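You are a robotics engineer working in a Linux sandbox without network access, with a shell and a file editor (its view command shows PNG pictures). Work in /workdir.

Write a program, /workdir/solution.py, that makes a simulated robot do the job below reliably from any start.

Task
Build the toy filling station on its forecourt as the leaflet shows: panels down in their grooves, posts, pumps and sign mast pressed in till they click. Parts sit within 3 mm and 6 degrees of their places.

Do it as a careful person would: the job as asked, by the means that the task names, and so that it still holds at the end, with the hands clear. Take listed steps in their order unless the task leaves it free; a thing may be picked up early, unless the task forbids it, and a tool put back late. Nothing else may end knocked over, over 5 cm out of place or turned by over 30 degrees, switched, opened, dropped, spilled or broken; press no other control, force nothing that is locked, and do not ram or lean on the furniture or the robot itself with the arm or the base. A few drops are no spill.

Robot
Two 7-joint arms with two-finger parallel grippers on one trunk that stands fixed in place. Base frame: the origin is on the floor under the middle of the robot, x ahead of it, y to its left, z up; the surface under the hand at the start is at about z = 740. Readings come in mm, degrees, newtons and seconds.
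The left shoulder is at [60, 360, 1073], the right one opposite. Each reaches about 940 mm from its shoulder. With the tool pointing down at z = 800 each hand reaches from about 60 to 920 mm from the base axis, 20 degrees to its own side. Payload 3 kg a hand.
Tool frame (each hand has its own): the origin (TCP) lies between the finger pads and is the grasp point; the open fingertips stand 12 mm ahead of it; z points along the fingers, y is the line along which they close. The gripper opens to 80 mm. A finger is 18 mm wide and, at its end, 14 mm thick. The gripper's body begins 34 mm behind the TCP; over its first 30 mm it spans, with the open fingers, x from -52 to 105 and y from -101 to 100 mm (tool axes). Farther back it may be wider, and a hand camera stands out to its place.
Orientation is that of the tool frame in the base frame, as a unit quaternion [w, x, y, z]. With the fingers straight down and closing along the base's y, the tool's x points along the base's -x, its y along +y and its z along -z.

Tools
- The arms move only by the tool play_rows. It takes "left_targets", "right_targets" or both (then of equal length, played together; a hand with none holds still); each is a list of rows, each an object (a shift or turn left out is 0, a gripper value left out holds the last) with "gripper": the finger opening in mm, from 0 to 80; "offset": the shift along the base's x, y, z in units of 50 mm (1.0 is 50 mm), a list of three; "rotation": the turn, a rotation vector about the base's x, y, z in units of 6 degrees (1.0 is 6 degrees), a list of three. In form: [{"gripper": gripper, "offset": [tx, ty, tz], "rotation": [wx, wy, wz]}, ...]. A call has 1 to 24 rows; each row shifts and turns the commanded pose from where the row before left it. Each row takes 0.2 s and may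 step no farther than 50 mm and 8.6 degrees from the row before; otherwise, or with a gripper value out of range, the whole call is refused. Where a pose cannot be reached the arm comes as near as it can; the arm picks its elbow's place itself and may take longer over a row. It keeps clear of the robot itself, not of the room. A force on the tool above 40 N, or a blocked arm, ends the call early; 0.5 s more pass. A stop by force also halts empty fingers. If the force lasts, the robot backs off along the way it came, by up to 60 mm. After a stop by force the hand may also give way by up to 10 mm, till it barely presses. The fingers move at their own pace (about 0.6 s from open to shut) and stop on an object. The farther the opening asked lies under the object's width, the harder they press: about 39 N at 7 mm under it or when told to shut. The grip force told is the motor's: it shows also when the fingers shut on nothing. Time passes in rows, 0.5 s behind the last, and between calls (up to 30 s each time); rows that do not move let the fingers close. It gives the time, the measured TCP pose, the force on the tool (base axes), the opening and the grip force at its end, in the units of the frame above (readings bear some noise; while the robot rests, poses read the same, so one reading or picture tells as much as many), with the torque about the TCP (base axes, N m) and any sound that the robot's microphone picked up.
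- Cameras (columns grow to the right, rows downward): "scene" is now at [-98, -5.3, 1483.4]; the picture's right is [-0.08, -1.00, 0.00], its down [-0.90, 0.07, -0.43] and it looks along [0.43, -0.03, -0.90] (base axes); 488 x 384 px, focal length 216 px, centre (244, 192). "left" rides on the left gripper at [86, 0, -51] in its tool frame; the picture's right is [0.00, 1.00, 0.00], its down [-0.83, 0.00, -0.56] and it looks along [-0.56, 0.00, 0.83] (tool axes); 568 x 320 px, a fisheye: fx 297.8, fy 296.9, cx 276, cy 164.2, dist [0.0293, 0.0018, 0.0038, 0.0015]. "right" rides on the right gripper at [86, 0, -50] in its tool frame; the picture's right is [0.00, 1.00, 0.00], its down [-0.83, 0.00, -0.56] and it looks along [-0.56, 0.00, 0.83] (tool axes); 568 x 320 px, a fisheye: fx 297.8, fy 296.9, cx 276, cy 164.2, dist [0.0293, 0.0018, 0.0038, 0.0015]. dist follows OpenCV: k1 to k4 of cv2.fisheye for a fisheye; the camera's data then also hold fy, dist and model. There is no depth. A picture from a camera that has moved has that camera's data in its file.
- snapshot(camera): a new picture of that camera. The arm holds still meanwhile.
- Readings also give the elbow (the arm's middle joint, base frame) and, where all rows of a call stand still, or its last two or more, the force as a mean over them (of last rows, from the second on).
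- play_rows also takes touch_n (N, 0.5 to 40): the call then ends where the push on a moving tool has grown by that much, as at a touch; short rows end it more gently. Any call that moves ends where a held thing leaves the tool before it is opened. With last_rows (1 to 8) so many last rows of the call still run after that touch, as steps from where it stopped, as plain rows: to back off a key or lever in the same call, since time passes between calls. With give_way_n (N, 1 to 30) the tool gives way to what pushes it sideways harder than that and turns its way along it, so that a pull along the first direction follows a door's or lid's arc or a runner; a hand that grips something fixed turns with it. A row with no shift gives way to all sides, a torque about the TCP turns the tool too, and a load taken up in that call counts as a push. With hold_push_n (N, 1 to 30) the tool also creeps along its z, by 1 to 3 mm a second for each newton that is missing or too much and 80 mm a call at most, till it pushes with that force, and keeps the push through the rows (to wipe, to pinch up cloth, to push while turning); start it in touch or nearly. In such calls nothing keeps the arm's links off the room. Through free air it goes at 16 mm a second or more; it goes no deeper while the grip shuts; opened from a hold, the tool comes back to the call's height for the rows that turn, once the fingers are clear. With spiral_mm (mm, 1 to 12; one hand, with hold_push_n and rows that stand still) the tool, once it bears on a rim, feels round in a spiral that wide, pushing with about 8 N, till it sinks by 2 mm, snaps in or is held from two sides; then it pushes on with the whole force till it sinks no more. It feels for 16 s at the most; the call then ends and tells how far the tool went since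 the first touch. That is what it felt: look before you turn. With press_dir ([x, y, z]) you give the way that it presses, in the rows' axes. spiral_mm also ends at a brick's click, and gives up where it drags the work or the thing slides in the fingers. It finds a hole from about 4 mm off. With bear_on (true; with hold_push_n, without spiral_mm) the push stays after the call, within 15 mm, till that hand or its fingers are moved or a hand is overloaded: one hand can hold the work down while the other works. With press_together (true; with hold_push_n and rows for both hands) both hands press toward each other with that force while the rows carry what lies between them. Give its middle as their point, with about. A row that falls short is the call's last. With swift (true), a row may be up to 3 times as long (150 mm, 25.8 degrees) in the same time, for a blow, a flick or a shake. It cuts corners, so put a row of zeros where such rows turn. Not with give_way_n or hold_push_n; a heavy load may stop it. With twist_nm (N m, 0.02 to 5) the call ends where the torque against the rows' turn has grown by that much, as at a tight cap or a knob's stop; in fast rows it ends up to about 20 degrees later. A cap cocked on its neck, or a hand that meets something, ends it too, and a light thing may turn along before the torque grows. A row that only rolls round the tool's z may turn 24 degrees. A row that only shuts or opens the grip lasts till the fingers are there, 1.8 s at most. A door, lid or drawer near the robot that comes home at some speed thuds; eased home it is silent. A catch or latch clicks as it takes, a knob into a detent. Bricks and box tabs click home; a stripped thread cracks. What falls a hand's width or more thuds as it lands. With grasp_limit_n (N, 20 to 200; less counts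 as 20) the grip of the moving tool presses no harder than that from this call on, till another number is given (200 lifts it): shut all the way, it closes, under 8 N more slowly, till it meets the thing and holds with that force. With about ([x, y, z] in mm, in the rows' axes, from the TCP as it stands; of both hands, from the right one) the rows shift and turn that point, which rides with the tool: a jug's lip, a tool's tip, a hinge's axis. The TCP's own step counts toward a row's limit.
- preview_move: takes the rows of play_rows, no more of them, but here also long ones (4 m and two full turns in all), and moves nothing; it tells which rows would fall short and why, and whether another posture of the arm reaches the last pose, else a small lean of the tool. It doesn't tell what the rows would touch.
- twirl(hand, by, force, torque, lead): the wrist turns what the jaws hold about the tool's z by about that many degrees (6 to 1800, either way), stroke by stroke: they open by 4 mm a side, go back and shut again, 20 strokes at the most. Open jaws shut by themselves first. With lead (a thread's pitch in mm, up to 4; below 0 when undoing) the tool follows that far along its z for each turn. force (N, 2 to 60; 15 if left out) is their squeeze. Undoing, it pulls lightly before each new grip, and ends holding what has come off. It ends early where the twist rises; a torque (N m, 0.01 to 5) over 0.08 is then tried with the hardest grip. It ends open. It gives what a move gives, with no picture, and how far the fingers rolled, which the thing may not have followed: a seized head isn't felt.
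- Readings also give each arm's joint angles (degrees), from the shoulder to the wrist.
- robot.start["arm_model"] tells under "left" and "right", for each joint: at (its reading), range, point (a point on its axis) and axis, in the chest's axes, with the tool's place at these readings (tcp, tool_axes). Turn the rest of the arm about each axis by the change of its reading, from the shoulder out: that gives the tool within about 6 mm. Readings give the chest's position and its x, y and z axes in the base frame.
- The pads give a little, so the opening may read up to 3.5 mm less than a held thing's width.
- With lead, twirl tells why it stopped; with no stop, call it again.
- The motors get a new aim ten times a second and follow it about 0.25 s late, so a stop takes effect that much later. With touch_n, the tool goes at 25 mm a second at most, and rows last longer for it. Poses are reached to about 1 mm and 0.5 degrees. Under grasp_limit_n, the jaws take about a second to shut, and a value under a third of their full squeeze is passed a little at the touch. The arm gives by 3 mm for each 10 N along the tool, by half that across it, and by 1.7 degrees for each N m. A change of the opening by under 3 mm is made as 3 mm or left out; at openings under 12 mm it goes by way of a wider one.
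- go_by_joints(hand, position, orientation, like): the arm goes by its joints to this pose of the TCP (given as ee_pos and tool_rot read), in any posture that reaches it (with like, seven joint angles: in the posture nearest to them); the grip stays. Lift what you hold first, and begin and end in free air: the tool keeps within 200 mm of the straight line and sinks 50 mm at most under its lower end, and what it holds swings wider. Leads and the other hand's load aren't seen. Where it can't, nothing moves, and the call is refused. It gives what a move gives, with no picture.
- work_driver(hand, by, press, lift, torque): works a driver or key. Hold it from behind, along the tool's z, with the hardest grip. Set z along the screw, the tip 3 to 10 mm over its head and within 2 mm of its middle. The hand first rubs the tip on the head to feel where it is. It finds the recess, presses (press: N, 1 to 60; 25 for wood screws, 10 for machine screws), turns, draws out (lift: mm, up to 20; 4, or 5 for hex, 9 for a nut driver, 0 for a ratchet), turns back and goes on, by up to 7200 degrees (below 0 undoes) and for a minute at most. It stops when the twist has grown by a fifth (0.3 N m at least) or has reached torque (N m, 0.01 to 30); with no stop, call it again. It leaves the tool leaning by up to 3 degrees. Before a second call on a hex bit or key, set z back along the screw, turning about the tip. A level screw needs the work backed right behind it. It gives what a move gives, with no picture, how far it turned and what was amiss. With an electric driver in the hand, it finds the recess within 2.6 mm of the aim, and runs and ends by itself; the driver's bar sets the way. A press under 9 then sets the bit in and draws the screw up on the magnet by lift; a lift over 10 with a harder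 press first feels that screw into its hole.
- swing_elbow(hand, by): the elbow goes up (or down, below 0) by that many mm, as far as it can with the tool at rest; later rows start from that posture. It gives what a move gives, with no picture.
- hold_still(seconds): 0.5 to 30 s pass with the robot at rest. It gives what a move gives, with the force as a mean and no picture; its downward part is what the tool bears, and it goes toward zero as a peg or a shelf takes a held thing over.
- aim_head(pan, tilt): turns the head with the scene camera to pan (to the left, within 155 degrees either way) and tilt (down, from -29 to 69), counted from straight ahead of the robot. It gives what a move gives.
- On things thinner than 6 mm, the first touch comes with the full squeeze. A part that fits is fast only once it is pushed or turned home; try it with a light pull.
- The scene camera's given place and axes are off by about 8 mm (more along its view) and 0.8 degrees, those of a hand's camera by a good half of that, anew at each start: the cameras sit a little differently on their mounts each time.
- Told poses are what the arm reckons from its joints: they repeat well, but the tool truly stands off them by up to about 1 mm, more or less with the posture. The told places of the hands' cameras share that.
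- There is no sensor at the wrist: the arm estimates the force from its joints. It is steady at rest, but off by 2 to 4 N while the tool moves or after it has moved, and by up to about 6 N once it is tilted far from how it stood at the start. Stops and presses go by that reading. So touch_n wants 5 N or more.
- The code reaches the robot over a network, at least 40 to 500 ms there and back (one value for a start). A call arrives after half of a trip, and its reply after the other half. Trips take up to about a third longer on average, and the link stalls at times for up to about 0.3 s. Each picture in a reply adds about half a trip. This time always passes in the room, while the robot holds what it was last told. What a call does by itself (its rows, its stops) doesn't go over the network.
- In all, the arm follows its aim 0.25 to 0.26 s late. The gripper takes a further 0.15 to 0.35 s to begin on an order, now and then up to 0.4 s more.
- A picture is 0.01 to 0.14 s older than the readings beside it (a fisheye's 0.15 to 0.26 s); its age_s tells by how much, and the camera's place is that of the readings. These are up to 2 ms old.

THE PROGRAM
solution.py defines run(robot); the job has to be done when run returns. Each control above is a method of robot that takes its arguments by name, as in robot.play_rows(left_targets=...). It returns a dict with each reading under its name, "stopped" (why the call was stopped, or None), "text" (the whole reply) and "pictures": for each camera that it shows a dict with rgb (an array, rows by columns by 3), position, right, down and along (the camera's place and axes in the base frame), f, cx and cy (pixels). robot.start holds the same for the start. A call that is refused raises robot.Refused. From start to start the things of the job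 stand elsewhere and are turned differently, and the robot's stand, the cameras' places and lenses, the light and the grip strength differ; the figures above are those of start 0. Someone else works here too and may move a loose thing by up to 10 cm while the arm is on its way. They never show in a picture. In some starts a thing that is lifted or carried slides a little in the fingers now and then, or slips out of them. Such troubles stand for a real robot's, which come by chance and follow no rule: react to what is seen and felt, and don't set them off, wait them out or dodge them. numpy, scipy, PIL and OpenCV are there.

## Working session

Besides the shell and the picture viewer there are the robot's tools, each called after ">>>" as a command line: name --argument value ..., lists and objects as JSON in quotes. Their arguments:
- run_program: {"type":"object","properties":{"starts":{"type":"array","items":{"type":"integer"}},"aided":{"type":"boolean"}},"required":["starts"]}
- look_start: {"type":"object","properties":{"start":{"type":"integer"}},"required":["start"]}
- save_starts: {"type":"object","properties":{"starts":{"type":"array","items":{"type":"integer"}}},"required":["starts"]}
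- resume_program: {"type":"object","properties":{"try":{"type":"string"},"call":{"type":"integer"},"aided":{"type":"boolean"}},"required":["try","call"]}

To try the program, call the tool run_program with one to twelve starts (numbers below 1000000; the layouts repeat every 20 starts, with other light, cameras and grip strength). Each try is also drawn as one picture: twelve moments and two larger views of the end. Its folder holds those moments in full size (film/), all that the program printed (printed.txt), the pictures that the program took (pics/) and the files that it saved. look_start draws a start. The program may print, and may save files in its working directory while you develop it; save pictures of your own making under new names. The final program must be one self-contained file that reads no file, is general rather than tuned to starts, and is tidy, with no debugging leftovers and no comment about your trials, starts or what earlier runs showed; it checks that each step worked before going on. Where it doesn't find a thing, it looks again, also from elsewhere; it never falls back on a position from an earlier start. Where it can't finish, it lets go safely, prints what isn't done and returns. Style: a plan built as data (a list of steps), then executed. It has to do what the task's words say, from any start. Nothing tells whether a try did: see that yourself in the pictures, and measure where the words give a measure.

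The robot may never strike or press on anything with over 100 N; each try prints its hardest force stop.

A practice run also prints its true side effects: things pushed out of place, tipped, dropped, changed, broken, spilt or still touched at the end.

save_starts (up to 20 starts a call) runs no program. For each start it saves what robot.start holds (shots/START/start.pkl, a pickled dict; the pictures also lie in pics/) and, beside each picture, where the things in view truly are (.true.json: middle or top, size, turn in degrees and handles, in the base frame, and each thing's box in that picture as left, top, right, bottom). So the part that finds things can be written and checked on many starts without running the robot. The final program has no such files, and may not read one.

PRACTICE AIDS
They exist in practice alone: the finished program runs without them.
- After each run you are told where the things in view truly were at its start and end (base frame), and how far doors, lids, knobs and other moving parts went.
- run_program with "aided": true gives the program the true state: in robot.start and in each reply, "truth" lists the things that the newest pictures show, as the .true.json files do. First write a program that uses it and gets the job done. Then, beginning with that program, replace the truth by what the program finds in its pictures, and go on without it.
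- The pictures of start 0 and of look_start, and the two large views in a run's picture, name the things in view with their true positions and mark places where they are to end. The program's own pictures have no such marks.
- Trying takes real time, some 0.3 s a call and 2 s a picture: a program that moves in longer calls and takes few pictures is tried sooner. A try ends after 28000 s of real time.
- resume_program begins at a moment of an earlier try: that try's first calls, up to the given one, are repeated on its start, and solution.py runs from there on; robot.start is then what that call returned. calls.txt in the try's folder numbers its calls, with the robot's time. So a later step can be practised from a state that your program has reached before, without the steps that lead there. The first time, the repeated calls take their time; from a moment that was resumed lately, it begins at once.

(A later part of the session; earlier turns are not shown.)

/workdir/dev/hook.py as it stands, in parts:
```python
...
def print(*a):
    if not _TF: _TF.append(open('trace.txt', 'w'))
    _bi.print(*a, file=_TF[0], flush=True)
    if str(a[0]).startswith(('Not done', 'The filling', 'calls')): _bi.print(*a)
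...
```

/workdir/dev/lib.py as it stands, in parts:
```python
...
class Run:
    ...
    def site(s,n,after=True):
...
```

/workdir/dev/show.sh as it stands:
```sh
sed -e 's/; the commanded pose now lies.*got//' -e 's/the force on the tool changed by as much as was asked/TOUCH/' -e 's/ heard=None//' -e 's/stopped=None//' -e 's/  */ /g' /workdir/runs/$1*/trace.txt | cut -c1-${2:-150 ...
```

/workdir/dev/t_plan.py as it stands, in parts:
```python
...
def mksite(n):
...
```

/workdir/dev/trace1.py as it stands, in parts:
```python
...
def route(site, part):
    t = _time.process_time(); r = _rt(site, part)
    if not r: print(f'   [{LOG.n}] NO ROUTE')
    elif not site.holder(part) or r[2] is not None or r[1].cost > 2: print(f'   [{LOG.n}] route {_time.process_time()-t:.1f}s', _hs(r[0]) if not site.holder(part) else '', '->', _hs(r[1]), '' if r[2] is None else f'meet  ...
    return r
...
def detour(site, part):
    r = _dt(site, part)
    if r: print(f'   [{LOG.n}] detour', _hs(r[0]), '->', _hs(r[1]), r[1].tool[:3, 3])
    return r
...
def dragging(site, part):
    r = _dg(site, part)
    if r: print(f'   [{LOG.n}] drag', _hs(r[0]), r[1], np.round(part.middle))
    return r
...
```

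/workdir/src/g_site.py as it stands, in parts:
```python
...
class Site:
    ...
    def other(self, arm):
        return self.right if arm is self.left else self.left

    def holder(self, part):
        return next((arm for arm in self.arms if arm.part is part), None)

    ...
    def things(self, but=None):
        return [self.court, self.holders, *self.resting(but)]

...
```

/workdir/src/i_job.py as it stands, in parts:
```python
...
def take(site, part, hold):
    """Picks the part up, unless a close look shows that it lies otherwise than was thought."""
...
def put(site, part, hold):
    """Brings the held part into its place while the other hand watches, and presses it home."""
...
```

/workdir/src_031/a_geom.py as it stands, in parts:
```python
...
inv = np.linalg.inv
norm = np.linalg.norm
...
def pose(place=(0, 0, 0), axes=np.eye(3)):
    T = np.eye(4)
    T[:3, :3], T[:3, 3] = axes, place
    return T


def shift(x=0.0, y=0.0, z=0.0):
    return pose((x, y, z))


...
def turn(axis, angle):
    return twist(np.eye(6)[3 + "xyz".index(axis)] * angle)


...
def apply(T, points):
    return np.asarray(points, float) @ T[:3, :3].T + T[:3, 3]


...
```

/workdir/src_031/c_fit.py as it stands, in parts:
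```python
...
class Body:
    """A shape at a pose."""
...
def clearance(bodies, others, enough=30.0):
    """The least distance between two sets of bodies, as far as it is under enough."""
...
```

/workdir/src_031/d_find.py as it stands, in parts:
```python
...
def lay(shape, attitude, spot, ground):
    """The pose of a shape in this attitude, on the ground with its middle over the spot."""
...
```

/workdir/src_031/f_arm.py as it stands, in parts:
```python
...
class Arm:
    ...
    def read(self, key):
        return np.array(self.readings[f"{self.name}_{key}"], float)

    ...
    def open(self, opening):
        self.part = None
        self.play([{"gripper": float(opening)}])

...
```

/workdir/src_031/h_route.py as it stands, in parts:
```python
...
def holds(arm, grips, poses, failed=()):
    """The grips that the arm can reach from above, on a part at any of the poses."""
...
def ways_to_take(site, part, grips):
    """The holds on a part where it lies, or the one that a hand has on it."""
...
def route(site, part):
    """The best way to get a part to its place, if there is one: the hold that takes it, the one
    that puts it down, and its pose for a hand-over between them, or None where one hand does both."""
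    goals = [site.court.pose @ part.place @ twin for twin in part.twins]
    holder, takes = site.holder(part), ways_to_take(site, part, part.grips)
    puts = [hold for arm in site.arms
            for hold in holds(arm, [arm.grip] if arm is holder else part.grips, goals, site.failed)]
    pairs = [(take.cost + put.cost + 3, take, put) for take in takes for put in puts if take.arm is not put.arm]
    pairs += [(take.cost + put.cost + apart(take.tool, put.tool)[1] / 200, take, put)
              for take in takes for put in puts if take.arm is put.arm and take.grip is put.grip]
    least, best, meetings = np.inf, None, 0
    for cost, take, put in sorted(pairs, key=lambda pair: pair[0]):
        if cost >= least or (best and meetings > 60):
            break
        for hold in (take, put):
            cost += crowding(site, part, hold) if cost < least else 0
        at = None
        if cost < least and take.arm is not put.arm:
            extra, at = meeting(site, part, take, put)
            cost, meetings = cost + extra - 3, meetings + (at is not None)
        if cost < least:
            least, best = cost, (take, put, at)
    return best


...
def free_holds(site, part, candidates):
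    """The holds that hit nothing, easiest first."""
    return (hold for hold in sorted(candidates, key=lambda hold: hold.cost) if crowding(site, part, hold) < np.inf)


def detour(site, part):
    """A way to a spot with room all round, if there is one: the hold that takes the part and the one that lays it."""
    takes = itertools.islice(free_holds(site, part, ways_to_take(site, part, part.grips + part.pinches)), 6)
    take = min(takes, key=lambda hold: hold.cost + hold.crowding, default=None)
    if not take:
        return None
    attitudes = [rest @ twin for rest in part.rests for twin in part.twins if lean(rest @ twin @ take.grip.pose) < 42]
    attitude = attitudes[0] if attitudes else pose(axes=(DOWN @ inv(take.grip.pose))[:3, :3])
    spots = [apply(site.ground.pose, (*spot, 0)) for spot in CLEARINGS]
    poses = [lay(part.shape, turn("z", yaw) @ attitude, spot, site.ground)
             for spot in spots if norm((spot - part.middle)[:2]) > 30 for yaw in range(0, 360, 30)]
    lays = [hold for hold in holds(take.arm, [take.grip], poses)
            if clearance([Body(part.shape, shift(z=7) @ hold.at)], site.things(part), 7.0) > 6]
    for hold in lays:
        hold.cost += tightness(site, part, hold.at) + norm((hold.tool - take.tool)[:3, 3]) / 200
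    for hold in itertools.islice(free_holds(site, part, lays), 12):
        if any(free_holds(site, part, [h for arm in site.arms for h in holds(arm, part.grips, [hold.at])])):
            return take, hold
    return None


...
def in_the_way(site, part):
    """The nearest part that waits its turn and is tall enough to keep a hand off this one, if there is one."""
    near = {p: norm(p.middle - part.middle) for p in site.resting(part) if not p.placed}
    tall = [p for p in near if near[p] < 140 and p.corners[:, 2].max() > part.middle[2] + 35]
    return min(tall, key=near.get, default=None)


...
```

```bash
cd /workdir && cat dev/hook.py; cat dev/trace1.py
```

```text
# ======== development hooks
import pickle as _pk, time as _time
np.set_printoptions(suppress=True, precision=2, linewidth=170)
SITES = []; RESUME = None
import builtins as _bi
_TF = []
def print(*a):
    if not _TF: _TF.append(open('trace.txt', 'w'))
    _bi.print(*a, file=_TF[0], flush=True)
    if str(a[0]).startswith(('Not done', 'The filling', 'calls')): _bi.print(*a)
def _state():
    if not SITES: return None
    s = SITES[-1]
    return dict(court=s.court.pose, ground=s.ground.pose, parts=[(p.pose, p.placed, p.last) for p in s.parts],
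        arms={a.name: dict(mount=a.mount, camera=a.camera, forecourt=a.forecourt, part=a.part and s.parts.index(a.part),
                           grip=a.grip and (a.grip.pose, a.grip.width)) for a in s.arms})
def _restore(site, st):
    if st['ground'] is not None: site.court.pose = st['ground']; site.settle_board()
    site.court.pose = st['court']; site.ground.pose = site.holders.pose = site.backdrop.pose = st['ground']
    if st['ground'] is not None: site.ceiling = st['ground'][2, 3] + 115
    for p, t in zip(site.parts, st['parts']): p.pose, p.placed, p.last = t[0], t[1], (t[2] if np.ndim(t[2]) == 2 else None)
    for a in site.arms:
        A = st['arms'][a.name]; a.mount, a.forecourt = A['mount'], A['forecourt']
        a.part = None if A['part'] is None else site.parts[A['part']]; a.grip = A['grip'] and Grip(*A['grip'])
class _Log:
    def __init__(s, robot):
        s._r = robot; s.start = robot.start; s.Refused = robot.Refused; s.n = 0
        s.f = open('log.pkl', 'wb')
        if RESUME:
            s.start = RESUME['start']
        s._put('start', {}, s.start, None)
    def _put(s, name, kw, o, st):
        o = dict(o)
        if o.get('pictures'):
            o['pictures'] = {c: {**p, 'rgb': cv2.imencode('.png', p['rgb'])[1]} for c, p in o['pictures'].items()}
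        _pk.dump((name, kw, o, st), s.f); s.f.flush()
    def __getattr__(s, name):
        def call(**kw):
            st = _state(); s.n += 1
            try: o = getattr(s._r, name)(**kw)
            except s.Refused as e:
                s._put(name, kw, {'refused': str(e)}, st); print(f'   [{s.n}] {name} REFUSED {e}'); raise
            s._put(name, kw, o, st)
            if o.get('truth'): s.truth = o['truth']
            if o.get('stopped') or o.get('heard'): print(f'   [{s.n}] {name} stopped={o.get("stopped")} heard={o.get("heard")}')
            if name == 'play_rows':
                for l in o['text'].split('\n'):
                    if 'out of reach' in l: print(f'   [{s.n}]', l[l.index('(row'):][:110])
            return o
        return call
def p6(T): return np.round(np.r_[T[:3, 3], rotvec(T)], 2)
_init, _survey = Site.__init__, Site.survey
def _init2(s, *a): _init(s, *a); SITES.append(s)
def _survey2(s):
    if not RESUME: return _survey(s)
    s.left.readings.update({k: v for k, v in LOG._r.start.items() if k != 'pictures'}); _restore(s, RESUME['state']); s.readings['clicks'] = sum(p.placed and p.clicks for p in s.parts)
Site.__init__, Site.survey = _init2, _survey2
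_run = run
def run(robot):
    global LOG
    LOG = _Log(robot)
    t = _time.process_time(); w = _time.time()
    try: _run(LOG)
    except Exception:
        import traceback; print(traceback.format_exc()); raise
    finally: print('calls', LOG.n, 'cpu', round(_time.process_time() - t), 'wall', round(_time.time() - w))
def _trace(cls, name, show):
    f = getattr(cls, name)
    def g(*a, **k):
        r = f(*a, **k)
        text = show(r, *a, **k)
        if text: print(f'   [{LOG.n}] {name}', text)
        return r
    setattr(cls, name, g)
KEY = dict(zip([p.name for p in leaflet()], ['post']*4+['wall','window','door','roof','mast','red toy','green toy','ramp']))
def _err(p):
    c = [t for t in getattr(LOG, 'truth', []) if KEY[p.name] in t['name']]
    if p.pose is None: return ''
    if not c: return f'{np.round(p.middle)}'
    t = min(c, key=lambda t: norm(p.middle - t['centre']))
    return f'{np.round(p.middle)} err {norm(p.middle - t["centre"]):.0f} tilt {np.degrees(np.arccos(np.clip(p.pose[2,2],-1,1))):.0f}/{t["tilt"]}'
_trace(Site, 'refit_lying', lambda r, s, p, v, st: f'{p.name} {r:.2f} v={len(v)} n={len(st)} {_err(p)} d={norm(p.middle-v[0].pose[:3,3]):.0f}' if r<0.6 or len(st)>1 else '')
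_nt = Site.note_place
def _note(s, p):
    print(f'   [{LOG.n}] sits', p6(inv(s.court.pose @ p.place) @ p.pose)); _nt(s, p)
Site.note_place = _note
_lose = Part.lose
def _lose2(p): print(f'   [{LOG.n}] LOST {p.name} placed={p.placed}'); _lose(p)
Part.lose = _lose2
_ds = do_step
def do_step(site, part):
    if not part.placed: print('==', part.name, site.readings['t'])
    return _ds(site, part)
_push, _put = Arm.push, put
PUT = []
def put(site, part, hold):
    PUT.append((site, inv(site.court.pose) @ hold.at))
    try: return _put(site, part, hold)
    finally: PUT.pop()
def _push2(arm, *a, **k):
    r = _push(arm, *a, **k)
    if PUT and arm.part and 'touch_n' in k:
        site, place = PUT[-1]; off = inv(site.court.pose @ place) @ arm.part.pose
        print(f'   [{LOG.n}] push h={off[2,3]:.1f} nose', apply(off, (0, 0, arm.part.nose))[:2], rotvec(off), 'F', arm.read('ft_force'), r and 'STOP' or '')
    return r
Arm.push = _push2
_trace(Site, 'refit_forecourt', lambda r, s, a, v: f'{a.name} {r:.2f} {p6(inv(a.forecourt)@s.court.pose)}' if r < 0.7 or apart(a.forecourt, s.court.pose)[0] > 1.5 else '')
_trace(Site, 'calibrate', lambda r, s, a: f'{a.name} {p6(a.mount)} {p6(a.forecourt)}')
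_trace(Arm, 'go_by_joints', lambda r, a, t, q: f'{a.name} {r} {np.round(t[:3,3])} elbow {a.read("elbow")}')
_rh = Site.refit_held
def _refit_held(s, arm, views, **k):
    g = arm.grip.pose
    try: return _rh(s, arm, views, **k)
    finally:
        sh = [fit([v], [arm.part], [Freedom([arm.part], np.zeros(6))], (2,), s.things())[0] for v in views]
        print(f'   [{LOG.n}] held', ' '.join(f'{a:.2f}/{b}' for a, b in sh), f'moved {p6(inv(arm.grip.pose) @ g)} gap {arm.gap}')
Site.refit_held = _refit_held
def _hs(h): return f'{h.arm.name[0]} w{h.grip.width} at{np.round(h.grip.pose[:3,3])} lean{lean(h.tool):.0f} yaw{heading(h.tool@DOWN):.0f} c{h.cost:.1f}+{h.crowding:.1f}'
_rt = route
def route(site, part):
    t = _time.process_time(); r = _rt(site, part)
    if not r: print(f'   [{LOG.n}] NO ROUTE')
    elif not site.holder(part) or r[2] is not None or r[1].cost > 2: print(f'   [{LOG.n}] route {_time.process_time()-t:.1f}s', _hs(r[0]) if not site.holder(part) else '', '->', _hs(r[1]), '' if r[2] is None else f'meet {np.round(apply(r[2], part.shape.middle))}')
    return r
_vt = vantage
def vantage(site, arm, travel):
    r = _vt(site, arm, travel); print(f'   [{LOG.n}] vantage yaw{heading(r@DOWN):.0f} lean{lean(r):.0f} d{norm((r@site.other(arm).camera)[:3,3]-arm.part.middle):.0f}'); return r
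_dt = detour
def detour(site, part):
    r = _dt(site, part)
    if r: print(f'   [{LOG.n}] detour', _hs(r[0]), '->', _hs(r[1]), r[1].tool[:3, 3])
    return r
_dg = dragging
def dragging(site, part):
    r = _dg(site, part)
    if r: print(f'   [{LOG.n}] drag', _hs(r[0]), r[1], np.round(part.middle))
    return r
import sys as _sys
_wu = Site.which_way_up
def _wu2(s, part, views, share):
    before = part.pose; r = _wu(s, part, views, share)
    if part.pose is not before: print(f'   [{LOG.n}] TURNED OVER in {_sys._getframe(2).f_code.co_name} {part.name} {share:.2f} -> {r:.2f}')
    return r
Site.which_way_up = _wu2
```

```bash
cd /workdir && cat dev/lib.py; echo ------; cat dev/t_plan.py; echo ------; cat dev/t_land2.py; echo -----; cat dev/drop.py; cat dev/drops.sh; ls runs | awk -F_ '{print $1}' | uniq -c | tr '\n' ';'; df -h . | tail -1
```

```text
import glob,pickle,os
for _f in sorted(glob.glob('/workdir/src/*.py')): exec(compile(open(_f).read(),_f,'exec'))
def load(run):
    L=pickle.load(open(glob.glob(f'/workdir/runs/{run:03d}_*/log.pkl')[0],'rb'))
    return [(t,c,o['pictures'][c],o) for t,c,o,*_ in L]
def save(n,im): cv2.imwrite(n,np.clip(im,0,255).astype(np.uint8)[...,::-1])
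def overlay(view,bodies,others=(),sc=3,crop=True,reach=2,size=None,pad=12):
    im=cv2.resize(view.rgb,None,fx=sc,fy=sc,interpolation=cv2.INTER_CUBIC).clip(0,255).astype(np.uint8)
    allp=[]
    for b in bodies:
        e=find_edges(view,b,[*bodies,*others],reach)
        if not e: continue
        p=view.project(apply(b.pose,e['point'])); allp.append(p)
        for q,f,o in zip(p,e['found'],e['offset']):
            col=(255,0,255) if f and abs(o)<1 else (0,255,255)
            cv2.circle(im,tuple(np.round(((q+.5)*sc-.5)*16).astype(int)),16,col,-1,cv2.LINE_AA,4)
    if crop and allp:
        p=np.vstack(allp); a=np.maximum(p.min(0)-pad,0)*sc; b=(p.max(0)+pad)*sc
        im=im[int(a[1]):int(b[1]),int(a[0]):int(b[0])]
    return np.ascontiguousarray(im[::-1,::-1])
def tile(ims,cols,name='/tmp/m.png'):
    rows=[ims[i:i+cols] for i in range(0,len(ims),cols)]
    W=max(sum(i.shape[1]+4 for i in r) for r in rows); H=sum(max(i.shape[0] for i in r)+4 for r in rows)
    M=np.zeros((H,W,3),np.uint8); y=0
    for r in rows:
        x=0
        for i in r: M[y:y+i.shape[0],x:x+i.shape[1]]=i; x+=i.shape[1]+4
        y+=max(i.shape[0] for i in r)+4
    save(name,M); print(M.shape)
def p6(T): return np.round(np.r_[T[:3,3],rotvec(T)],2)
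def line_report(views,body,others=(),reach=2):
    acc={}
    for v in views:
        e=find_edges(v,body,[body,*others],reach)
        if not e: continue
        P=apply(body.pose,e['point']); pix=v.project(P)
        sl=np.stack([((v.project(apply(body.pose,e['point']+0.1*d))-pix)*e['across']).sum(1)/.1 for d in np.eye(3)],1)
        for l,f,o,s,c in zip(e['line'],e['found'],e['offset'],sl,e['colour']):
            if f: acc.setdefault(l,[]).append((o,*s,c!='crease'))
    return {l:np.array(a) for l,a in acc.items()}
np.set_printoptions(suppress=True,linewidth=160)
NOM=pose((86,0,-50.5),np.array([[0,-.828,-.5607],[1,0,0],[0,-.5607,.828]]))
def mkview(p,mount=np.eye(4),gap=80):
    v=View(p,mount); v.screens=[Body(fingers_shape(gap),v.told@inv(NOM))]; return v
M0={'right':twist(np.array([-1.59,-1.11,-1.53,0.71,0.62,0.06])),'left':twist(np.array([-1.13,-1.96,6.18,-0.07,-0.11,0.15]))}
def report(views,body,others=(),reach=2):
    rep=line_report(views,body,others,reach); seen=set(body.shape.line)
    for l in sorted(rep):
        a=rep[l]; ln=body.shape.lines[l]
        if len(a)<4: continue
        if ln[4]<0:
            A=np.c_[a[:,1:4]@ln[2],a[:,1:4]@ln[3]]
        else: A=np.c_[a[:,1:4]@ln[2],a[:,1:4]@ln[3]]
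        x=np.linalg.solve(A.T@A+0.03*len(a)*np.eye(2),A.T@a[:,0])
        print(' ',ln[5][:4],np.round((ln[0]+ln[1])/2,1),np.round(ln[2],1),'%.2f'%x[0],np.round(ln[3],1),'%.2f'%x[1],'px %.2f sd %.2f n %d'%(a[:,0].mean(),(a[:,0]-A@x).std(),len(a)))
def dimfit(build,par,groups,oth=(),iters=5,sig=1.5):
    """groups: list of (body, views)"""
    names=list(par); x=np.array([par[n] for n in names],float); x0=x.copy()
    for it in range(iters):
        reach=4 if it<2 else 2
        rows=[];res=[];wts=[]
        for gi,(b,vs,arg) in enumerate(groups):
            b.shape=build(arg,**dict(zip(names,x)))
            fit(vs,[b],[Freedom([b],[2,2,2,2,2,2])],(reach,),oth)
            pert=[Body(build(arg,**dict(zip(names,x+0.002*d))),b.pose) for d in np.eye(len(x))]
            for v in vs:
                e=find_edges(v,b,[b,*oth],reach)
                if not e: continue
                P=apply(b.pose,e['point']); pix=v.project(P); J=np.zeros((len(P),len(x)+6*len(groups)))
                for k,pb in enumerate(pert):
                    q=visible_edges(v,pb,[pb,*oth])['point']
                    dd=norm(q[None]-e['point'][:,None],axis=2); q=q[dd.argmin(1)]
                    J[:,k]=np.where(dd.min(1)<0.01,((v.project(apply(b.pose,q))-pix)*e['across']).sum(1)/0.002,0)
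                sl=np.stack([((v.project(P+0.1*d)-pix)*e['across']).sum(1)/.1 for d in np.eye(3)],1)
                J[:,len(x)+6*gi:len(x)+6*gi+6]=Freedom([b],[1]*6).effect(b,P,sl)
                rows.append(J);res.append(e['offset']);wts.append(e['weight']/(1+(e['offset']/(reach*.5))**2)/.3**2)
        J=np.vstack(rows);r=np.concatenate(res);w=np.concatenate(wts)
        H=J.T@(J*w[:,None])+np.eye(J.shape[1])/sig**2; g=J.T@(r*w); g[:len(x)]-=(x-x0)/sig**2
        d=np.linalg.solve(H,g); x+=d[:len(x)]
    print({n:(round(float(a),2),round(float(s),2)) for n,a,s in zip(names,x,np.sqrt(np.diag(inv(H))))},'rms',np.sqrt((w*r*r).sum()/w.sum()).round(2),[np.round(b.middle,2) for b,_,_ in groups],[np.round(b.pose[:3,3],2) for b,_,_ in groups])
def lying(c,yaw,zc,side=False):  # yaw: direction of part's top
    return shift(*c)@turn('z',yaw-90)@turn('x',-90)@(turn('z',90) if side else np.eye(4))@shift(z=-zc)
def wire(view,body,im,sc,col=(255,0,255)):
    for c,pl in zip(body.shape.pieces,body.shape.planes):
        on=np.abs(c@pl[:,:3].T+pl[:,3])<0.01
        for i,j in itertools.combinations(range(len(pl)),2):
            e=c[on[:,i]&on[:,j]]
            if len(e)==2:
                p=view.project(apply(body.pose,np.linspace(e[0],e[1],8)))
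                if np.abs(p).max()<3000: cv2.polylines(im,[np.round(((p+.5)*sc-.5)*16).astype(np.int32)],False,col,1,cv2.LINE_AA,4)
def big(view,sc): return cv2.resize(view.rgb,None,fx=sc,fy=sc,interpolation=cv2.INTER_CUBIC).clip(0,255).astype(np.uint8)

import sys; sys.path.insert(0,'/workdir/dev'); import replay as RP
class Fake:
    def __init__(s,st): s.start=st
_h=open('/workdir/dev/hook.py').read(); exec(_h[_h.index('def _restore'):_h.index('class _Log')])
class Run:
    def __init__(s,run):
        s.d,s.log=RP.calls(run); s.snaps=[i for i,c in enumerate(s.log) if c[0]=='snapshot']
    def site(s,n,after=True):
        m=n
        while after and m+1<len(s.log) and s.log[m][0]=='snapshot': m+=1
        site=Site(Fake(RP.decode(s.log[0][2])),leaflet()); _restore(site,s.log[m][3])
        k=max(i for i in range(n+1) if 'left_ee_pos' in s.log[i][2]); site.left.readings.update(s.log[k][2])
        if s.log[n][0]!='snapshot': return site
        arm=site.left if s.log[n][1]['camera']=='left' else site.right
        view=s.view(site,n); view.screens+=site.other(arm).bodies(site.other(arm).tool)[:2]
        return site,arm,view
    def view(s,site,n):
        arm=site.left if s.log[n][1]['camera']=='left' else site.right
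        site.robot.snapshot=lambda camera: RP.decode(s.log[n][2])
        return arm.look()
    def show(s,n,which=None,sc=2,pad=25,after=True):
        site,arm,view=s.site(n,after); al=site.things()+[a.part for a in site.arms if a.part]
        B=[site.parts[i] for i in which] if which is not None else [b for b in al if b is not site.holders]
        im=overlay(view,B,[b for b in al if b not in B],sc=sc,pad=pad,crop=which is not None); cv2.putText(im,str(n),(2,14),0,.5,(255,255,0),1); return im
def tr(o,name): return [(t['centre'],t['yaw'],t['tilt']) for t in (o.get('truth') or []) if name in t['name']]
def dump(R,a,b,hand,name):
    for i in range(a,b):
        n,kw,o,st=R.log[i]; rows=kw.get(hand+'_targets') or []
        if n=='play_rows' and not rows: print(i,'other hand'); continue
        print(i,n[:4],len(rows),np.round(sum((np.array(r.get('offset',[0,0,0])) for r in rows),np.zeros(3))*50,1),{k:v for k,v in kw.items() if 'targets' not in k} or '',o.get(hand+'_ee_pos',''),'F',o.get(hand+'_ft_force',''),o.get(hand+'_finger_gap',''),o.get('heard') or '','STOP' if o.get('stopped') else '',tr(o,name))
------
exec(open('/workdir/dev/lib.py').read())
import json,time,sys
def mksite(n):
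    st=pickle.load(open(f'/workdir/shots/{n}/start.pkl','rb'))
    T={x['name']:x for x in json.load(open(f'/workdir/shots/{n}/pics/000_scene.true.json'))['things']}
    site=Site(Fake(st),leaflet()); b=T['filling station kit board']['centre']
    site.court.pose=shift(b[0]+15,b[1]+20,762)@turn('z',-90); site.settle_board(); site.left.forecourt=site.right.forecourt=site.court.pose; site.robot.preview_move=lambda **k:{'text':''}
    for p,nm in zip(site.parts[7:],('red shop roof','yellow sign mast','red toy fuel pump','green toy fuel pump','black toy ramp')):
        t=T[nm]; att=turn('z',t['yaw'])
        if t['tilt']>45: att=turn('z',t['yaw']+180)@ON_BACK if t['foot_top_z'][1]<773 else turn('z',t['yaw']+180)@ON_SIDE
        p.pose=lay(p.shape,att,np.array(t['centre']),site.ground)
    return site
def hs(h): return f'{h.arm.name[0]} w{h.grip.width} at{np.round(h.grip.pose[:3,3])} lean{lean(h.tool):.0f} yaw{heading(h.tool@DOWN):.0f} c{h.cost:.1f}+{h.crowding:.1f}'
def watch(site,p,b):
    arm=b.arm; T=shift(z=p.lead+16)@b.tool
    arm.readings[arm.name+'_ee_pos']=T[:3,3]; arm.readings[arm.name+'_tool_rot']=np.roll(Rotation.from_matrix(T[:3,:3]).as_quat(),1); arm.readings[arm.name+'_finger_gap']=b.grip.width
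    arm.part,arm.grip=p,b.grip; p.pose=T@inv(b.grip.pose)
    try:
        r=vantage(site,arm,p.lead+16); w=site.other(arm); eye=(r@w.camera)[:3,3]
        return f'| yaw{heading(r@DOWN):.0f} lean{lean(r):.0f} d{norm(eye-p.middle):.0f} ax{abs(unit(eye-p.middle)@T[:3,1]):.1f} c{w.chain.solve([r])[1][0]:.1f}'
    except Trouble: return 'NO VANTAGE'
    finally: arm.part=None; arm.readings[arm.name+'_finger_gap']=80
if __name__=='__main__':
  for n in map(int,sys.argv[2:]):
    site=mksite(n); print('start',n,site.court.pose[:2,3])
    for i,p in enumerate(site.parts):
        t=time.time()
        if i>=int(sys.argv[1]):
          try:
            way=route(site,p)
            if not way:
                a,b=detour(site,p); print('  ',p.name,'DETOUR',hs(a),'->',hs(b),np.round(apply(inv(site.court.pose),b.tool[:3,3]))); p.pose=b.at; way=route(site,p)
            a,b,at=way; print(f' {p.name[:6]:6s}{time.time()-t:3.0f}s',hs(a),'->',hs(b),'' if at is None else 'meet %.1f'%(meeting(site,p,a,b)[0]),watch(site,p,b))
          except (Trouble,TypeError) as e: print(' ',p.name,'FAIL',e,round(time.time()-t,1))
        p.pose=site.court.pose@p.place; p.placed=True
------
"""How often can a dropped post or panel be picked up?"""
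import sys; A=sys.argv[1:]; sys.argv=sys.argv[:1]
__name__='x'; exec(open('/workdir/dev/t_plan.py').read())
rng=np.random.default_rng(int(A[0])); from collections import Counter; C=Counter()
for trial in range(int(A[1])):
    n=int(rng.integers(20)); site=mksite(n); i=int(rng.integers(int(A[2]),int(A[3])))
    for q in site.parts[:i]: q.pose=site.court.pose@q.place; q.placed=True
    p=site.parts[i]; a,b=p.pose[:3,3],(site.court.pose@p.place)[:3,3]
    while True:
        s=np.clip(rng.uniform(-.2,1.15),0,1); yaw=rng.uniform(0,360); spot=a+s*(b-a)+turn('z',yaw+90)[:3,0]*rng.uniform(25,60)*rng.choice([-1,1])
        at=lay(p.shape,turn('z',yaw)@p.rests[0],spot,site.ground)
        for up in range(0,19):
            if clearance([Body(p.shape,shift(z=up)@at)],site.things(p),1)>-0.3: break
        else: continue
        p.pose=shift(z=up)@at; break
    log=[]; t=time.time(); loc=np.round(apply(inv(site.court.pose),p.middle))
    for k in range(8):
        if route(site,p): log.append('route'); break
        w=detour(site,p)
        if w: log.append('detour'); p.pose=w[1].at; continue
        w=dragging(site,p)
        if not w:
            o=in_the_way(site,p); w=o and detour(site,o)
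            if w: log.append('move:'+o.name.replace(' ','')); o.pose=w[1].at; continue
            log.append('STUCK'); break
        log.append(f'drag{norm(w[1]):.0f}'); p.pose=shift(*w[1])@p.pose
        while clearance([Body(p.shape,shift(z=-1)@p.pose)],[*site.things(p),site.ground],1)>-0.3: p.pose=shift(z=-1)@p.pose
    print(n,p.name,loc,round(yaw)%180,' '.join(log),round(time.time()-t),flush=True)
-----

import random as _rnd
DROP = dict(budget=None, done=set(), rnd=None)
_play, _shut = Arm.play, Arm.shut_on
def _shut2(arm, part, grip):
    r = _shut(arm, part, grip)
    if DROP['rnd'] is None: DROP['rnd'] = _rnd.Random(int(abs(arm.robot.start['left_ee_pos'][0]) * 1000 + arm.robot.start['pictures']['scene']['rgb'].sum()))
    if r and part.name not in DROP['done']:
        DROP['done'].add(part.name); R = DROP['rnd']
        DROP['budget'] = (R.uniform(15, 90) if R.random() < 0.3 else R.uniform(90, 430)) if R.random() < DROP_P.get(part.name.split()[0], DROP_P['*']) else None
    return r
def _play2(arm, rows, **o):
    if arm.part and DROP['budget'] is not None and not o:
        for i, r in enumerate(rows):
            DROP['budget'] -= 50 * norm(r.get('offset', [0]))
            if DROP['budget'] < 0:
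                DROP['budget'] = None
                print(f'   [{LOG.n}] FORCED DROP {arm.part.name}')
                _play(arm, rows[:i + 1])
                arm.robot.play_rows(**{f'{arm.name}_targets': [{'gripper': min(80.0, arm.grip.width + 8)}, {}, {}, {}]})
                r = arm.robot.play_rows(**{f'{arm.name}_targets': [{'gripper': 0.0}]})
                return arm.take_in(r)
    return _play(arm, rows, **o)
Arm.play, Arm.shut_on = _play2, _shut2
_ds2 = do_step
def do_step(site, part):
    if part.name in DROP.setdefault('failed', []): return False
    if not _ds2(site, part):
        print('STEP FAILED', part.name); DROP['failed'].append(part.name)
        for arm in site.arms:
            if arm.part:
                with contextlib.suppress(Trouble): advance(site, arm.part, True)
        return not any(a.part for a in site.arms)
    return True
DROP_P = {'post': 0.3, '*': 0.4}
sh dev/show.sh $1 ${2:-130} | awk '/^==/{on=0} /FORCED|slipped/{on=1} on' | grep -v "push h\|vantage\|heard=snap\|refit_forecourt\|slipped out\|LOST"
      1 002;      1 003;      1 004;      1 005;      1 006;      1 007;      1 008;      3 009;      1 010;      1 011;      1 012;      1 013;      4 014;     12 015;      4 016;     12 017;      8 018;      1 019;      1 020;      8 021;      1 022;     12 023;     12 024;     12 025;      2 026;      1 027;      1 028;      1 029;      1 030;     12 031;      1 032;      1 033;/dev/vda        252G  6.9G   75G   9% /
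```

```bash
cd /workdir && cat > dev/t_land3.py <<'E'
"""Does the planner get a dropped part to a route? args: seed count first last"""
import sys; A=sys.argv[1:]; sys.argv=sys.argv[:1]
__name__='x'; exec(open('/workdir/dev/t_plan.py').read())
def settle(site,p,at):
    for up in range(0,19):
        if clearance([Body(p.shape,shift(z=up)@at)],site.things(p),1)>-0.3: p.pose=shift(z=up)@at; return True
    return False
def laid(site,p,at,rng):
    p.pose=at
    if p.lead>50 and abs(at[2,2])>0.7 and rng.random()<0.5:
        s=rng.choice([-1,1]); T=at@turn('x',-90*s); settle(site,p,lay(p.shape,pose(axes=T[:3,:3]),apply(T,p.shape.middle),site.ground)) or setattr(p,'pose',at)
for trial in range(int(A[0]),int(A[0])+int(A[1])):
    rng=np.random.default_rng(trial)
    n=trial%20; site=mksite(n); i=int(rng.integers(int(A[2]),int(A[3])))
    for q in site.parts[:i]: q.pose=site.court.pose@q.place; q.placed=True
    p=site.parts[i]; a,b=p.pose[:3,3],(site.court.pose@p.place)[:3,3]
    while True:
        s=np.clip(rng.uniform(-.2,1.15),0,1); yaw=rng.uniform(0,360); spot=a+s*(b-a)+turn('z',yaw+90)[:3,0]*rng.uniform(25,90)*rng.choice([-1,1])
        if settle(site,p,lay(p.shape,turn('z',yaw)@p.rests[0],spot,site.ground)): break
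    log=[]; t=time.time(); loc=np.round(apply(inv(site.court.pose),p.middle)); moved=[]
    for p in site.parts[i:]:
      if p is site.parts[i] or p in moved:
        if p is not site.parts[i]: log.append('| '+p.name)
        for k in range(10):
            if route(site,p): log.append('route'); break
            w=detour(site,p)
            if w: laid(site,p,w[1].at,rng); log.append('detour(%d,%d)'%tuple(apply(inv(site.court.pose),p.middle)[:2])); continue
            w=dragging(site,p)
            if not w:
                o=in_the_way(site,p); w=o and detour(site,o)
                if w: laid(site,o,w[1].at,rng); moved.append(o); log.append('move:'+o.name.replace(' ','')+'(%d,%d)'%tuple(apply(inv(site.court.pose),o.middle)[:2])); continue
                log.append('STUCK'); break
            log.append(f'drag{norm(w[1]):.0f}'); p.pose=shift(*w[1])@p.pose
            while clearance([Body(p.shape,shift(z=-1)@p.pose)],[*site.things(p),site.ground],1)>-0.3: p.pose=shift(z=-1)@p.pose
        else: log.append('LOOP')
        if log[-1]!='route': break
      p.pose=site.court.pose@p.place; p.placed=True
    print(trial,site.court.pose[:2,3].round(),site.parts[i].name,loc,round(yaw)%180,' '.join(log),round(time.time()-t),flush=True)
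E
export OMP_NUM_THREADS=1 OPENBLAS_NUM_THREADS=1
(timeout 560 python dev/t_land3.py 0 20 4 7 > /tmp/a0.txt 2>&1 &) ; timeout 560 python dev/t_land3.py 20 20 4 7 > /tmp/a1.txt 2>&1; sleep 5; cat /tmp/a0.txt /tmp/a1.txt | cut -c1-200
```

```text
0 [455. -10.] red door [-212.  -10.    4.] 15 detour(-340,70) route 3
1 [705.  40.] blue window [-155.  -28.    4.] 52 drag150 route 3
2 [605.  40.] red door [-169.  -32.    4.] 113 drag150 route 3
3 [505. -60.] red door [-173.  -64.   -1.] 108 route 1
4 [505. -10.] red door [-169.    4.    4.] 171 detour(-340,70) route 4
5 [505.  40.] red door [-248.   29.    4.] 138 route 1
6 [505. -60.] blue window [-222.  -29.    5.] 133 drag150 route 4
7 [455.  90.] red door [-163.  -21.    4.] 134 detour(-340,70) route 2
8 [605.  40.] red door [-250.    0.    4.] 172 route 1
9 [505.  90.] blue window [-211.   49.    4.] 37 detour(-340,70) route 2
10 [605.  40.] red door [-215.   26.    4.] 118 detour(-339,70) route 3
11 [605. -10.] yellow wall [-163.   62.    4.] 37 drag150 route 3
12 [605.  40.] blue window [-262.  -61.   -1.] 83 route 1
13 [455. -10.] red door [-271.   16.    4.] 161 route 1
14 [555.  40.] yellow wall [-145.  156.  -20.] 73 detour(0,-138) route 3
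15 [605.  40.] red door [ 6. 33.  2.] 20 detour(310,45) route 2
16 [605. -10.] blue window [-322.   30.    4.] 109 route 1
17 [455.  90.] red door [-162.   13.    4.] 21 route 1
18 [455.  90.] red door [-179.  -33.    4.] 44 drag140 route 4
19 [555.  40.] blue window [-279.  -69.   -1.] 79 route 1
20 [455. -10.] red door [-188.  -16.    4.] 26 detour(-340,70) route 3
21 [705.  40.] yellow wall [-168.   84.    4.] 173 drag80 STUCK 3
22 [605.  40.] red door [-256.    2.    4.] 172 route 1
23 [505. -60.] yellow wall [-151.   86.    4.] 169 drag90 route 3
24 [505. -10.] blue window [-289.  -16.    4.] 27 route 1
25 [505.  40.] blue window [-300.   43.  -12.] 78 route 1
26 [505. -60.] red door [-265.  -29.    4.] 18 route 1
27 [455.  90.] yellow wall [-211.   47.    4.] 44 drag120 route 3
28 [605.  40.] blue window [-349.   67.  -12.] 119 route 1
29 [505.  90.] red door [-182.   -6.  -12.] 7 route 1
30 [605.  40.] yellow wall [-196.   56.    4.] 33 drag120 route 4
31 [605. -10.] blue window [-284.   44.  -12.] 62 detour(-339,70) route 2
32 [605.  40.] red door [-161.   32.    2.] 136 route 1
33 [455. -10.] red door [-77. -57.   2.] 129 detour(-340,70) route 2
34 [555.  40.] yellow wall [-66. 143. -12.] 87 route 1
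35 [605.  40.] yellow wall [-156.   80.    4.] 0 drag100 route 3
36 [605. -10.] blue window [-312.  -35.    4.] 51 route 1
37 [455.  90.] yellow wall [-174.   48.    4.] 25 drag140 route 4
38 [455.  90.] yellow wall [-203.   14.    5.] 79 drag60 move:reddoor(-260,40) drag30 move:reddoor(-374,50) STUCK 11
39 [555.  40.] red door [-163.  -34.    4.] 49 detour(-340,70) route 2
```

```bash
cd /workdir && head -20 src/a_geom.py && python - <<'E'
p='src/h_route.py'; s=open(p).read()
old=s[s.index('def route(site, part):'):s.index('    pairs = [(take.cost + put.cost + 3')]
new='''def ways_to_put(site, part, holder=None):
    """The holds on a part in its place. The hand that holds it keeps the grip that it has."""
    goals = [site.court.pose @ part.place @ twin for twin in part.twins]
    return [hold for arm in site.arms
            for hold in holds(arm, [arm.grip] if arm is holder else part.grips, goals, site.failed)]


def route(site, part):
    """The best way to get a part to its place from where it is, if there is one."""
    return best_way(site, part, ways_to_take(site, part, part.grips), ways_to_put(site, part, site.holder(part)))


def best_way(site, part, takes, puts):
    """The hold that takes a part, the one that puts it down, and its pose for a hand-over
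    between them, or None where one hand does both. None if no two of the holds go together."""
'''
s=s.replace(old,new)
old=s[s.index('    for hold in itertools.islice(free_holds(site, part, lays), 12):'):s.index('def dragging')]
new='''    puts, tried, makeshift = ways_to_put(site, part), [], None
    for hold in free_holds(site, part, lays):
        spot = apply(hold.at, part.shape.middle)
        if sum(norm(spot - earlier) < 20 for earlier in tried) < 3:
            tried.append(spot)
            takes = [h for arm in site.arms for h in holds(arm, part.grips, [hold.at])]
            if best_way(site, part, takes, puts):
                return take, hold
            if not makeshift and any(free_holds(site, part, takes)):
                makeshift = take, hold
    return makeshift


'''
s=s.replace(old,new)
s=s.replace('''    """A way to a spot with room all round, if there is one: the hold that takes the part and the one that lays it."""''','''    """A way to a spot with room all round, if there is one: the hold that takes the part and the one that lays it.

    A spot from which a route leads on to the part's place goes before any other.
    """''')
open(p,'w').write(s)
s=open('dev/t_land3.py').read()
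s=s.replace("n=trial%20;","n=int(A[4]) if len(A)>4 else trial%20;")
open('dev/t_land3.py','w').write(s)
E
export OMP_NUM_THREADS=1 OPENBLAS_NUM_THREADS=1
(timeout 560 python dev/t_land3.py 100 25 4 7 1 > /tmp/a0.txt 2>&1 &) ; timeout 560 python dev/t_land3.py 200 20 0 4 1 > /tmp/a1.txt 2>&1; sleep 20; cat /tmp/a0.txt /tmp/a1.txt | cut -c1-200
```

```text
"""Builds the toy filling station as its leaflet shows.

The parts are found by fitting their shapes to the hand cameras' pictures. Grips and
hand-overs are chosen with a model of the arms and hands, and every step is checked.
Lengths are in mm, angles in degrees; a pose is a 4 x 4 matrix.
"""
import contextlib
import functools
import itertools

import cv2
import numpy as np
from scipy.spatial import ConvexHull
from scipy.spatial.transform import Rotation

inv = np.linalg.inv
norm = np.linalg.norm


# ---------------------------------------------------------------- poses
100 [705.  40.] red door [-138.  -81.    2.] 68 detour(-340,70) route 4
101 [705.  40.] yellow wall [-183.  141.  -12.] 103 detour(0,-138) route 4
102 [705.  40.] blue window [-167.  -18.    5.] 117 drag160 route 4
103 [705.  40.] blue window [-255.   73.    4.] 66 route 1
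104 [705.  40.] red door [-111.  -31.    2.] 78 drag130 route 4
105 [705.  40.] yellow wall [-139.  158.  -20.] 74 STUCK 1
106 [705.  40.] blue window [-350.  -43.    4.] 44 route 1
107 [705.  40.] yellow wall [-97. 102.   2.] 28 STUCK 1
108 [705.  40.] yellow wall [-151.   45.    2.] 42 move:reddoor(-260,-44) drag10 detour(0,-138) route | red door route 7
109 [705.  40.] blue window [-115.   84.    2.] 90 move:reddoor(-260,-44) STUCK 4
110 [705.  40.] blue window [-194.   73.    4.] 77 drag110 route 2
111 [705.  40.] blue window [-372.   -6.    4.] 2 route 1
112 [705.  40.] yellow wall [-183.   51.    4.] 80 drag130 detour(0,-138) route 4
113 [705.  40.] yellow wall [-170.  131.  -12.] 52 drag90 detour(0,-138) route 4
114 [705.  40.] yellow wall [-153.   35.    2.] 52 move:reddoor(-260,-44) move:reddoor(-260,74) STUCK 6
115 [705.  40.] blue window [-358.  -49.   -1.] 42 route 1
116 [705.  40.] yellow wall [15. 53.  2.] 165 route 1
117 [705.  40.] yellow wall [-170.  109.    4.] 37 detour(0,-138) route 3
118 [705.  40.] blue window [-95.   2.   2.] 100 drag10 move:reddoor(-260,-44) STUCK 6
119 [705.  40.] blue window [-160.   62.    4.] 115 drag130 route 3
120 [705.  40.] yellow wall [-168.  109.    4.] 124 drag120 detour(0,-138) route 6
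121 [705.  40.] yellow wall [-209.  135.  -12.] 117 detour(0,-138) route 3
122 [705.  40.] red door [-177.  -32.    4.] 136 route 1
123 [705.  40.] yellow wall [-217.   44.    4.] 79 detour(0,-138) route 3
124 [705.  40.] red door [-158.   17.    4.] 169 drag160 route 3
200 [705.  40.] post 1 [-163.   17.   10.] 11 route 2
201 [705.  40.] post 2 [-67. -10.   8.] 176 route 2
202 [705.  40.] post 1 [-124.  -91.    2.] 114 route 5
203 [705.  40.] post 2 [-219.  -71.    5.] 31 drag100 route 7
204 [705.  40.] post 3 [-93.  21.   8.] 43 detour(-60,-138) route 9
205 [705.  40.] post 3 [-291.  -51.   -6.] 116 drag60 detour(-60,-138) route 13
206 [705.  40.] post 3 [-278.  -62.   -6.] 179 drag20 move:bluewindow(-260,40) drag30 drag120 route | blue window route 13
207 [705.  40.] post 1 [-100.  -57.    8.] 138 route 4
208 [705.  40.] post 4 [-135.  -82.   -6.] 75 detour(-60,-138) route 12
209 [705.  40.] post 3 [-191.  -60.    5.] 67 route 3
210 [705.  40.] post 2 [-32.  -5.   8.] 149 route 3
211 [705.  40.] post 1 [-143.   23.   -6.] 75 detour(-60,-138) route 10
212 [705.  40.] post 1 [-93. -70.   8.] 174 route 3
213 [705.  40.] post 1 [-81.   5.   8.] 146 route 2
214 [705.  40.] post 1 [-75.  -7.   8.] 17 route 3
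215 [705.  40.] post 4 [-430.  -92.  -14.] 178 detour(-60,-138) route 10
216 [705.  40.] post 4 [-61. -68.   8.] 127 route 3
217 [705.  40.] post 3 [-137.   49.   -6.] 83 move:yellowwall(-260,40) drag100 route | yellow wall route 7
218 [705.  40.] post 3 [-294.  -55.    7.] 93 route 1
219 [705.  40.] post 1 [-188.  -52.    5.] 114 route 3
```

```bash
cd /workdir && export OMP_NUM_THREADS=1 OPENBLAS_NUM_THREADS=1
(timeout 560 python dev/t_land3.py 0 60 4 7 > /tmp/a0.txt 2>&1 &) ; timeout 560 python dev/t_land3.py 300 60 7 12 > /tmp/a1.txt 2>&1; sleep 5; wc -l /tmp/a0.txt /tmp/a1.txt; cat /tmp/a0.txt /tmp/a1.txt | grep -E "STUCK|LOOP|Error|move" | cut -c1-220; cat /tmp/a0.txt /tmp/a1.txt | awk '{print $NF}' | sort -n | tail -3; grep detour /tmp/a1.txt | head -20
```

```text
  60 /tmp/a0.txt
  60 /tmp/a1.txt
 120 total
21 [705.  40.] yellow wall [-168.   84.    4.] 173 drag80 STUCK 3
38 [455.  90.] yellow wall [-203.   14.    5.] 79 drag60 move:reddoor(-260,40) drag30 move:reddoor(-374,50) STUCK 9
47 [455.  90.] yellow wall [-171.   11.  -12.] 65 move:reddoor(-340,70) detour(260,-45) route | red door route 6
51 [605. -10.] blue window [-149.    7.    5.] 177 move:reddoor(-260,-45) route | red door route 4
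314 [555.  40.] red pump [58. 37. 10.] 91 STUCK 3
330 [605.  40.] red pump [11. 60. 10.] 117 STUCK 3
332 [605.  40.] red pump [42. 61. 10.] 106 STUCK 3
11
13
22
309 [505.  90.] red pump [ 132. -201.  -12.] 174 detour(60,-138) route 22
324 [505. -10.] red pump [ 26. -77.  10.] 21 detour(0,-138) route 13
331 [605. -10.] roof [37. 10. 14.] 161 detour(360,0) route 1
338 [455.  90.] red pump [94. 14. 10.] 173 detour(260,0) route 11
340 [455. -10.] roof [37. 54. 14.] 168 detour(310,0) route 1
359 [555.  40.] red pump [30.  3. 10.] 151 detour(0,-138) route 10
```

```bash
cd /workdir && python dev/resume.py 031_start321 157 && sh dev/build.sh /tmp/res.py && awk 'length>120' src/*.py; sed -n '/^def ways_to_put/,/^def dragging/p' src/h_route.py
```

```text
/workdir/runs/031_start321 call 157
def ways_to_put(site, part, holder=None):
    """The holds on a part in its place. The hand that holds it keeps the grip that it has."""
    goals = [site.court.pose @ part.place @ twin for twin in part.twins]
    return [hold for arm in site.arms
            for hold in holds(arm, [arm.grip] if arm is holder else part.grips, goals, site.failed)]


def route(site, part):
    """The best way to get a part to its place from where it is, if there is one."""
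    return best_way(site, part, ways_to_take(site, part, part.grips), ways_to_put(site, part, site.holder(part)))


def best_way(site, part, takes, puts):
    """The hold that takes a part, the one that puts it down, and its pose for a hand-over
    between them, or None where one hand does both. None if no two of the holds go together."""
    pairs = [(take.cost + put.cost + 3, take, put) for take in takes for put in puts if take.arm is not put.arm]
    pairs += [(take.cost + put.cost + apart(take.tool, put.tool)[1] / 200, take, put)
              for take in takes for put in puts if take.arm is put.arm and take.grip is put.grip]
    least, best, meetings = np.inf, None, 0
    for cost, take, put in sorted(pairs, key=lambda pair: pair[0]):
        if cost >= least or (best and meetings > 60):
            break
        for hold in (take, put):
            cost += crowding(site, part, hold) if cost < least else 0
        at = None
        if cost < least and take.arm is not put.arm:
            extra, at = meeting(site, part, take, put)
            cost, meetings = cost + extra - 3, meetings + (at is not None)
        if cost < least:
            least, best = cost, (take, put, at)
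    return best


def tightness(site, part, at):
    """The cost of how little room there is round a part at this pose, for the fingers and for the hand."""
    there, things = Body(part.shape, at), site.things(part)
    corners = np.vstack([thing.corners for thing in things])
    tall = corners[corners[:, 2] > there.middle[2] + 35]
    beside = clearance([Body(part.shape, shift(z=4) @ at)], things, 25.0)
    return (25 - beside) / 6 + (120 - norm((tall - there.middle)[:, :2], axis=1).min(initial=120)) / 15


def free_holds(site, part, candidates):
    """The holds that hit nothing, easiest first."""
    return (hold for hold in sorted(candidates, key=lambda hold: hold.cost) if crowding(site, part, hold) < np.inf)


def detour(site, part):
    """A way to a spot with room all round, if there is one: the hold that takes the part and the one that lays it.

    A spot from which a route leads on to the part's place goes before any other.
    """
    takes = itertools.islice(free_holds(site, part, ways_to_take(site, part, part.grips + part.pinches)), 6)
    take = min(takes, key=lambda hold: hold.cost + hold.crowding, default=None)
    if not take:
        return None
    attitudes = [rest @ twin for rest in part.rests for twin in part.twins if lean(rest @ twin @ take.grip.pose) < 42]
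    attitude = attitudes[0] if attitudes else pose(axes=(DOWN @ inv(take.grip.pose))[:3, :3])
    spots = [apply(site.ground.pose, (*spot, 0)) for spot in CLEARINGS]
    poses = [lay(part.shape, turn("z", yaw) @ attitude, spot, site.ground)
             for spot in spots if norm((spot - part.middle)[:2]) > 30 for yaw in range(0, 360, 30)]
    lays = [hold for hold in holds(take.arm, [take.grip], poses)
            if clearance([Body(part.shape, shift(z=7) @ hold.at)], site.things(part), 7.0) > 6]
    for hold in lays:
        hold.cost += tightness(site, part, hold.at) + norm((hold.tool - take.tool)[:3, 3]) / 200
    puts, tried, makeshift = ways_to_put(site, part), [], None
    for hold in free_holds(site, part, lays):
        spot = apply(hold.at, part.shape.middle)
        if sum(norm(spot - earlier) < 20 for earlier in tried) < 3:
            tried.append(spot)
            takes = [h for arm in site.arms for h in holds(arm, part.grips, [hold.at])]
            if best_way(site, part, takes, puts):
                return take, hold
            if not makeshift and any(free_holds(site, part, takes)):
                makeshift = take, hold
    return makeshift


def dragging(site, part):
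```

>>> resume_program --try "031_start321" --call 157 --aided true

```text
start 321: the program ran to its end; ended at 1045 s after 496 calls; force stops 0; side effects: none; picture: runs/034_start321/film.png
truly, at the start (base frame, mm): red door panel middle [700.0, 250.0, 782.0], turned -90.0 degrees; blue window panel middle [700.0, 350.0, 782.0], turned -90.0 degrees; yellow wall panel middle [785.0, 250.0, 782.0], turned -90.0 degrees; red shop roof middle [591.0, -345.0, 762.0], turned 72.0 degrees; black toy ramp middle [704.0, -189.0, 758.0], turned -172.0 degrees; grooved post middle [610.0, 225.0, 792.0], turned -90.0 degrees; grooved post middle [610.0, 280.0, 792.0], turned -90.0 degrees; grooved post middle [610.0, 335.0, 792.0], turned -90.0 degrees; grooved post middle [610.0, 390.0, 792.0], turned -90.0 degrees; red toy fuel pump middle [665.0, -253.0, 758.0], turned -180.0 degrees; green toy fuel pump middle [785.0, -136.0, 758.0], turned -97.0 degrees; yellow sign mast middle [668.0, -109.0, 755.0], turned 91.0 degrees; toy forecourt middle [705.0, 34.0, 755.0], turned -90.0 degrees; filling station kit board middle [690.0, 20.0, 752.0], turned -90.0 degrees
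truly, at the end (base frame, mm): red door panel middle [710.0, 106.0, 797.0], turned -90.0 degrees; blue window panel middle [746.0, 142.0, 796.0], turned 179.0 degrees; yellow wall panel middle [782.0, 107.0, 796.0], turned -90.0 degrees; red shop roof middle [745.0, 106.0, 846.0], turned 90.0 degrees; black toy ramp middle [664.0, -103.0, 758.0], turned -89.0 degrees; grooved post middle [782.0, 70.0, 796.0], turned -90.0 degrees; grooved post middle [710.0, 142.0, 796.0], turned 90.0 degrees; grooved post middle [710.0, 70.0, 796.0], turned -90.0 degrees; red toy fuel pump middle [728.0, 10.0, 784.0], turned -90.0 degrees; green toy fuel pump middle [728.0, -46.0, 784.0], turned -90.0 degrees; yellow sign mast middle [778.0, -46.0, 805.0], turned 90.0 degrees
The filling station is built.
calls 496 cpu 63 wall 1148
```

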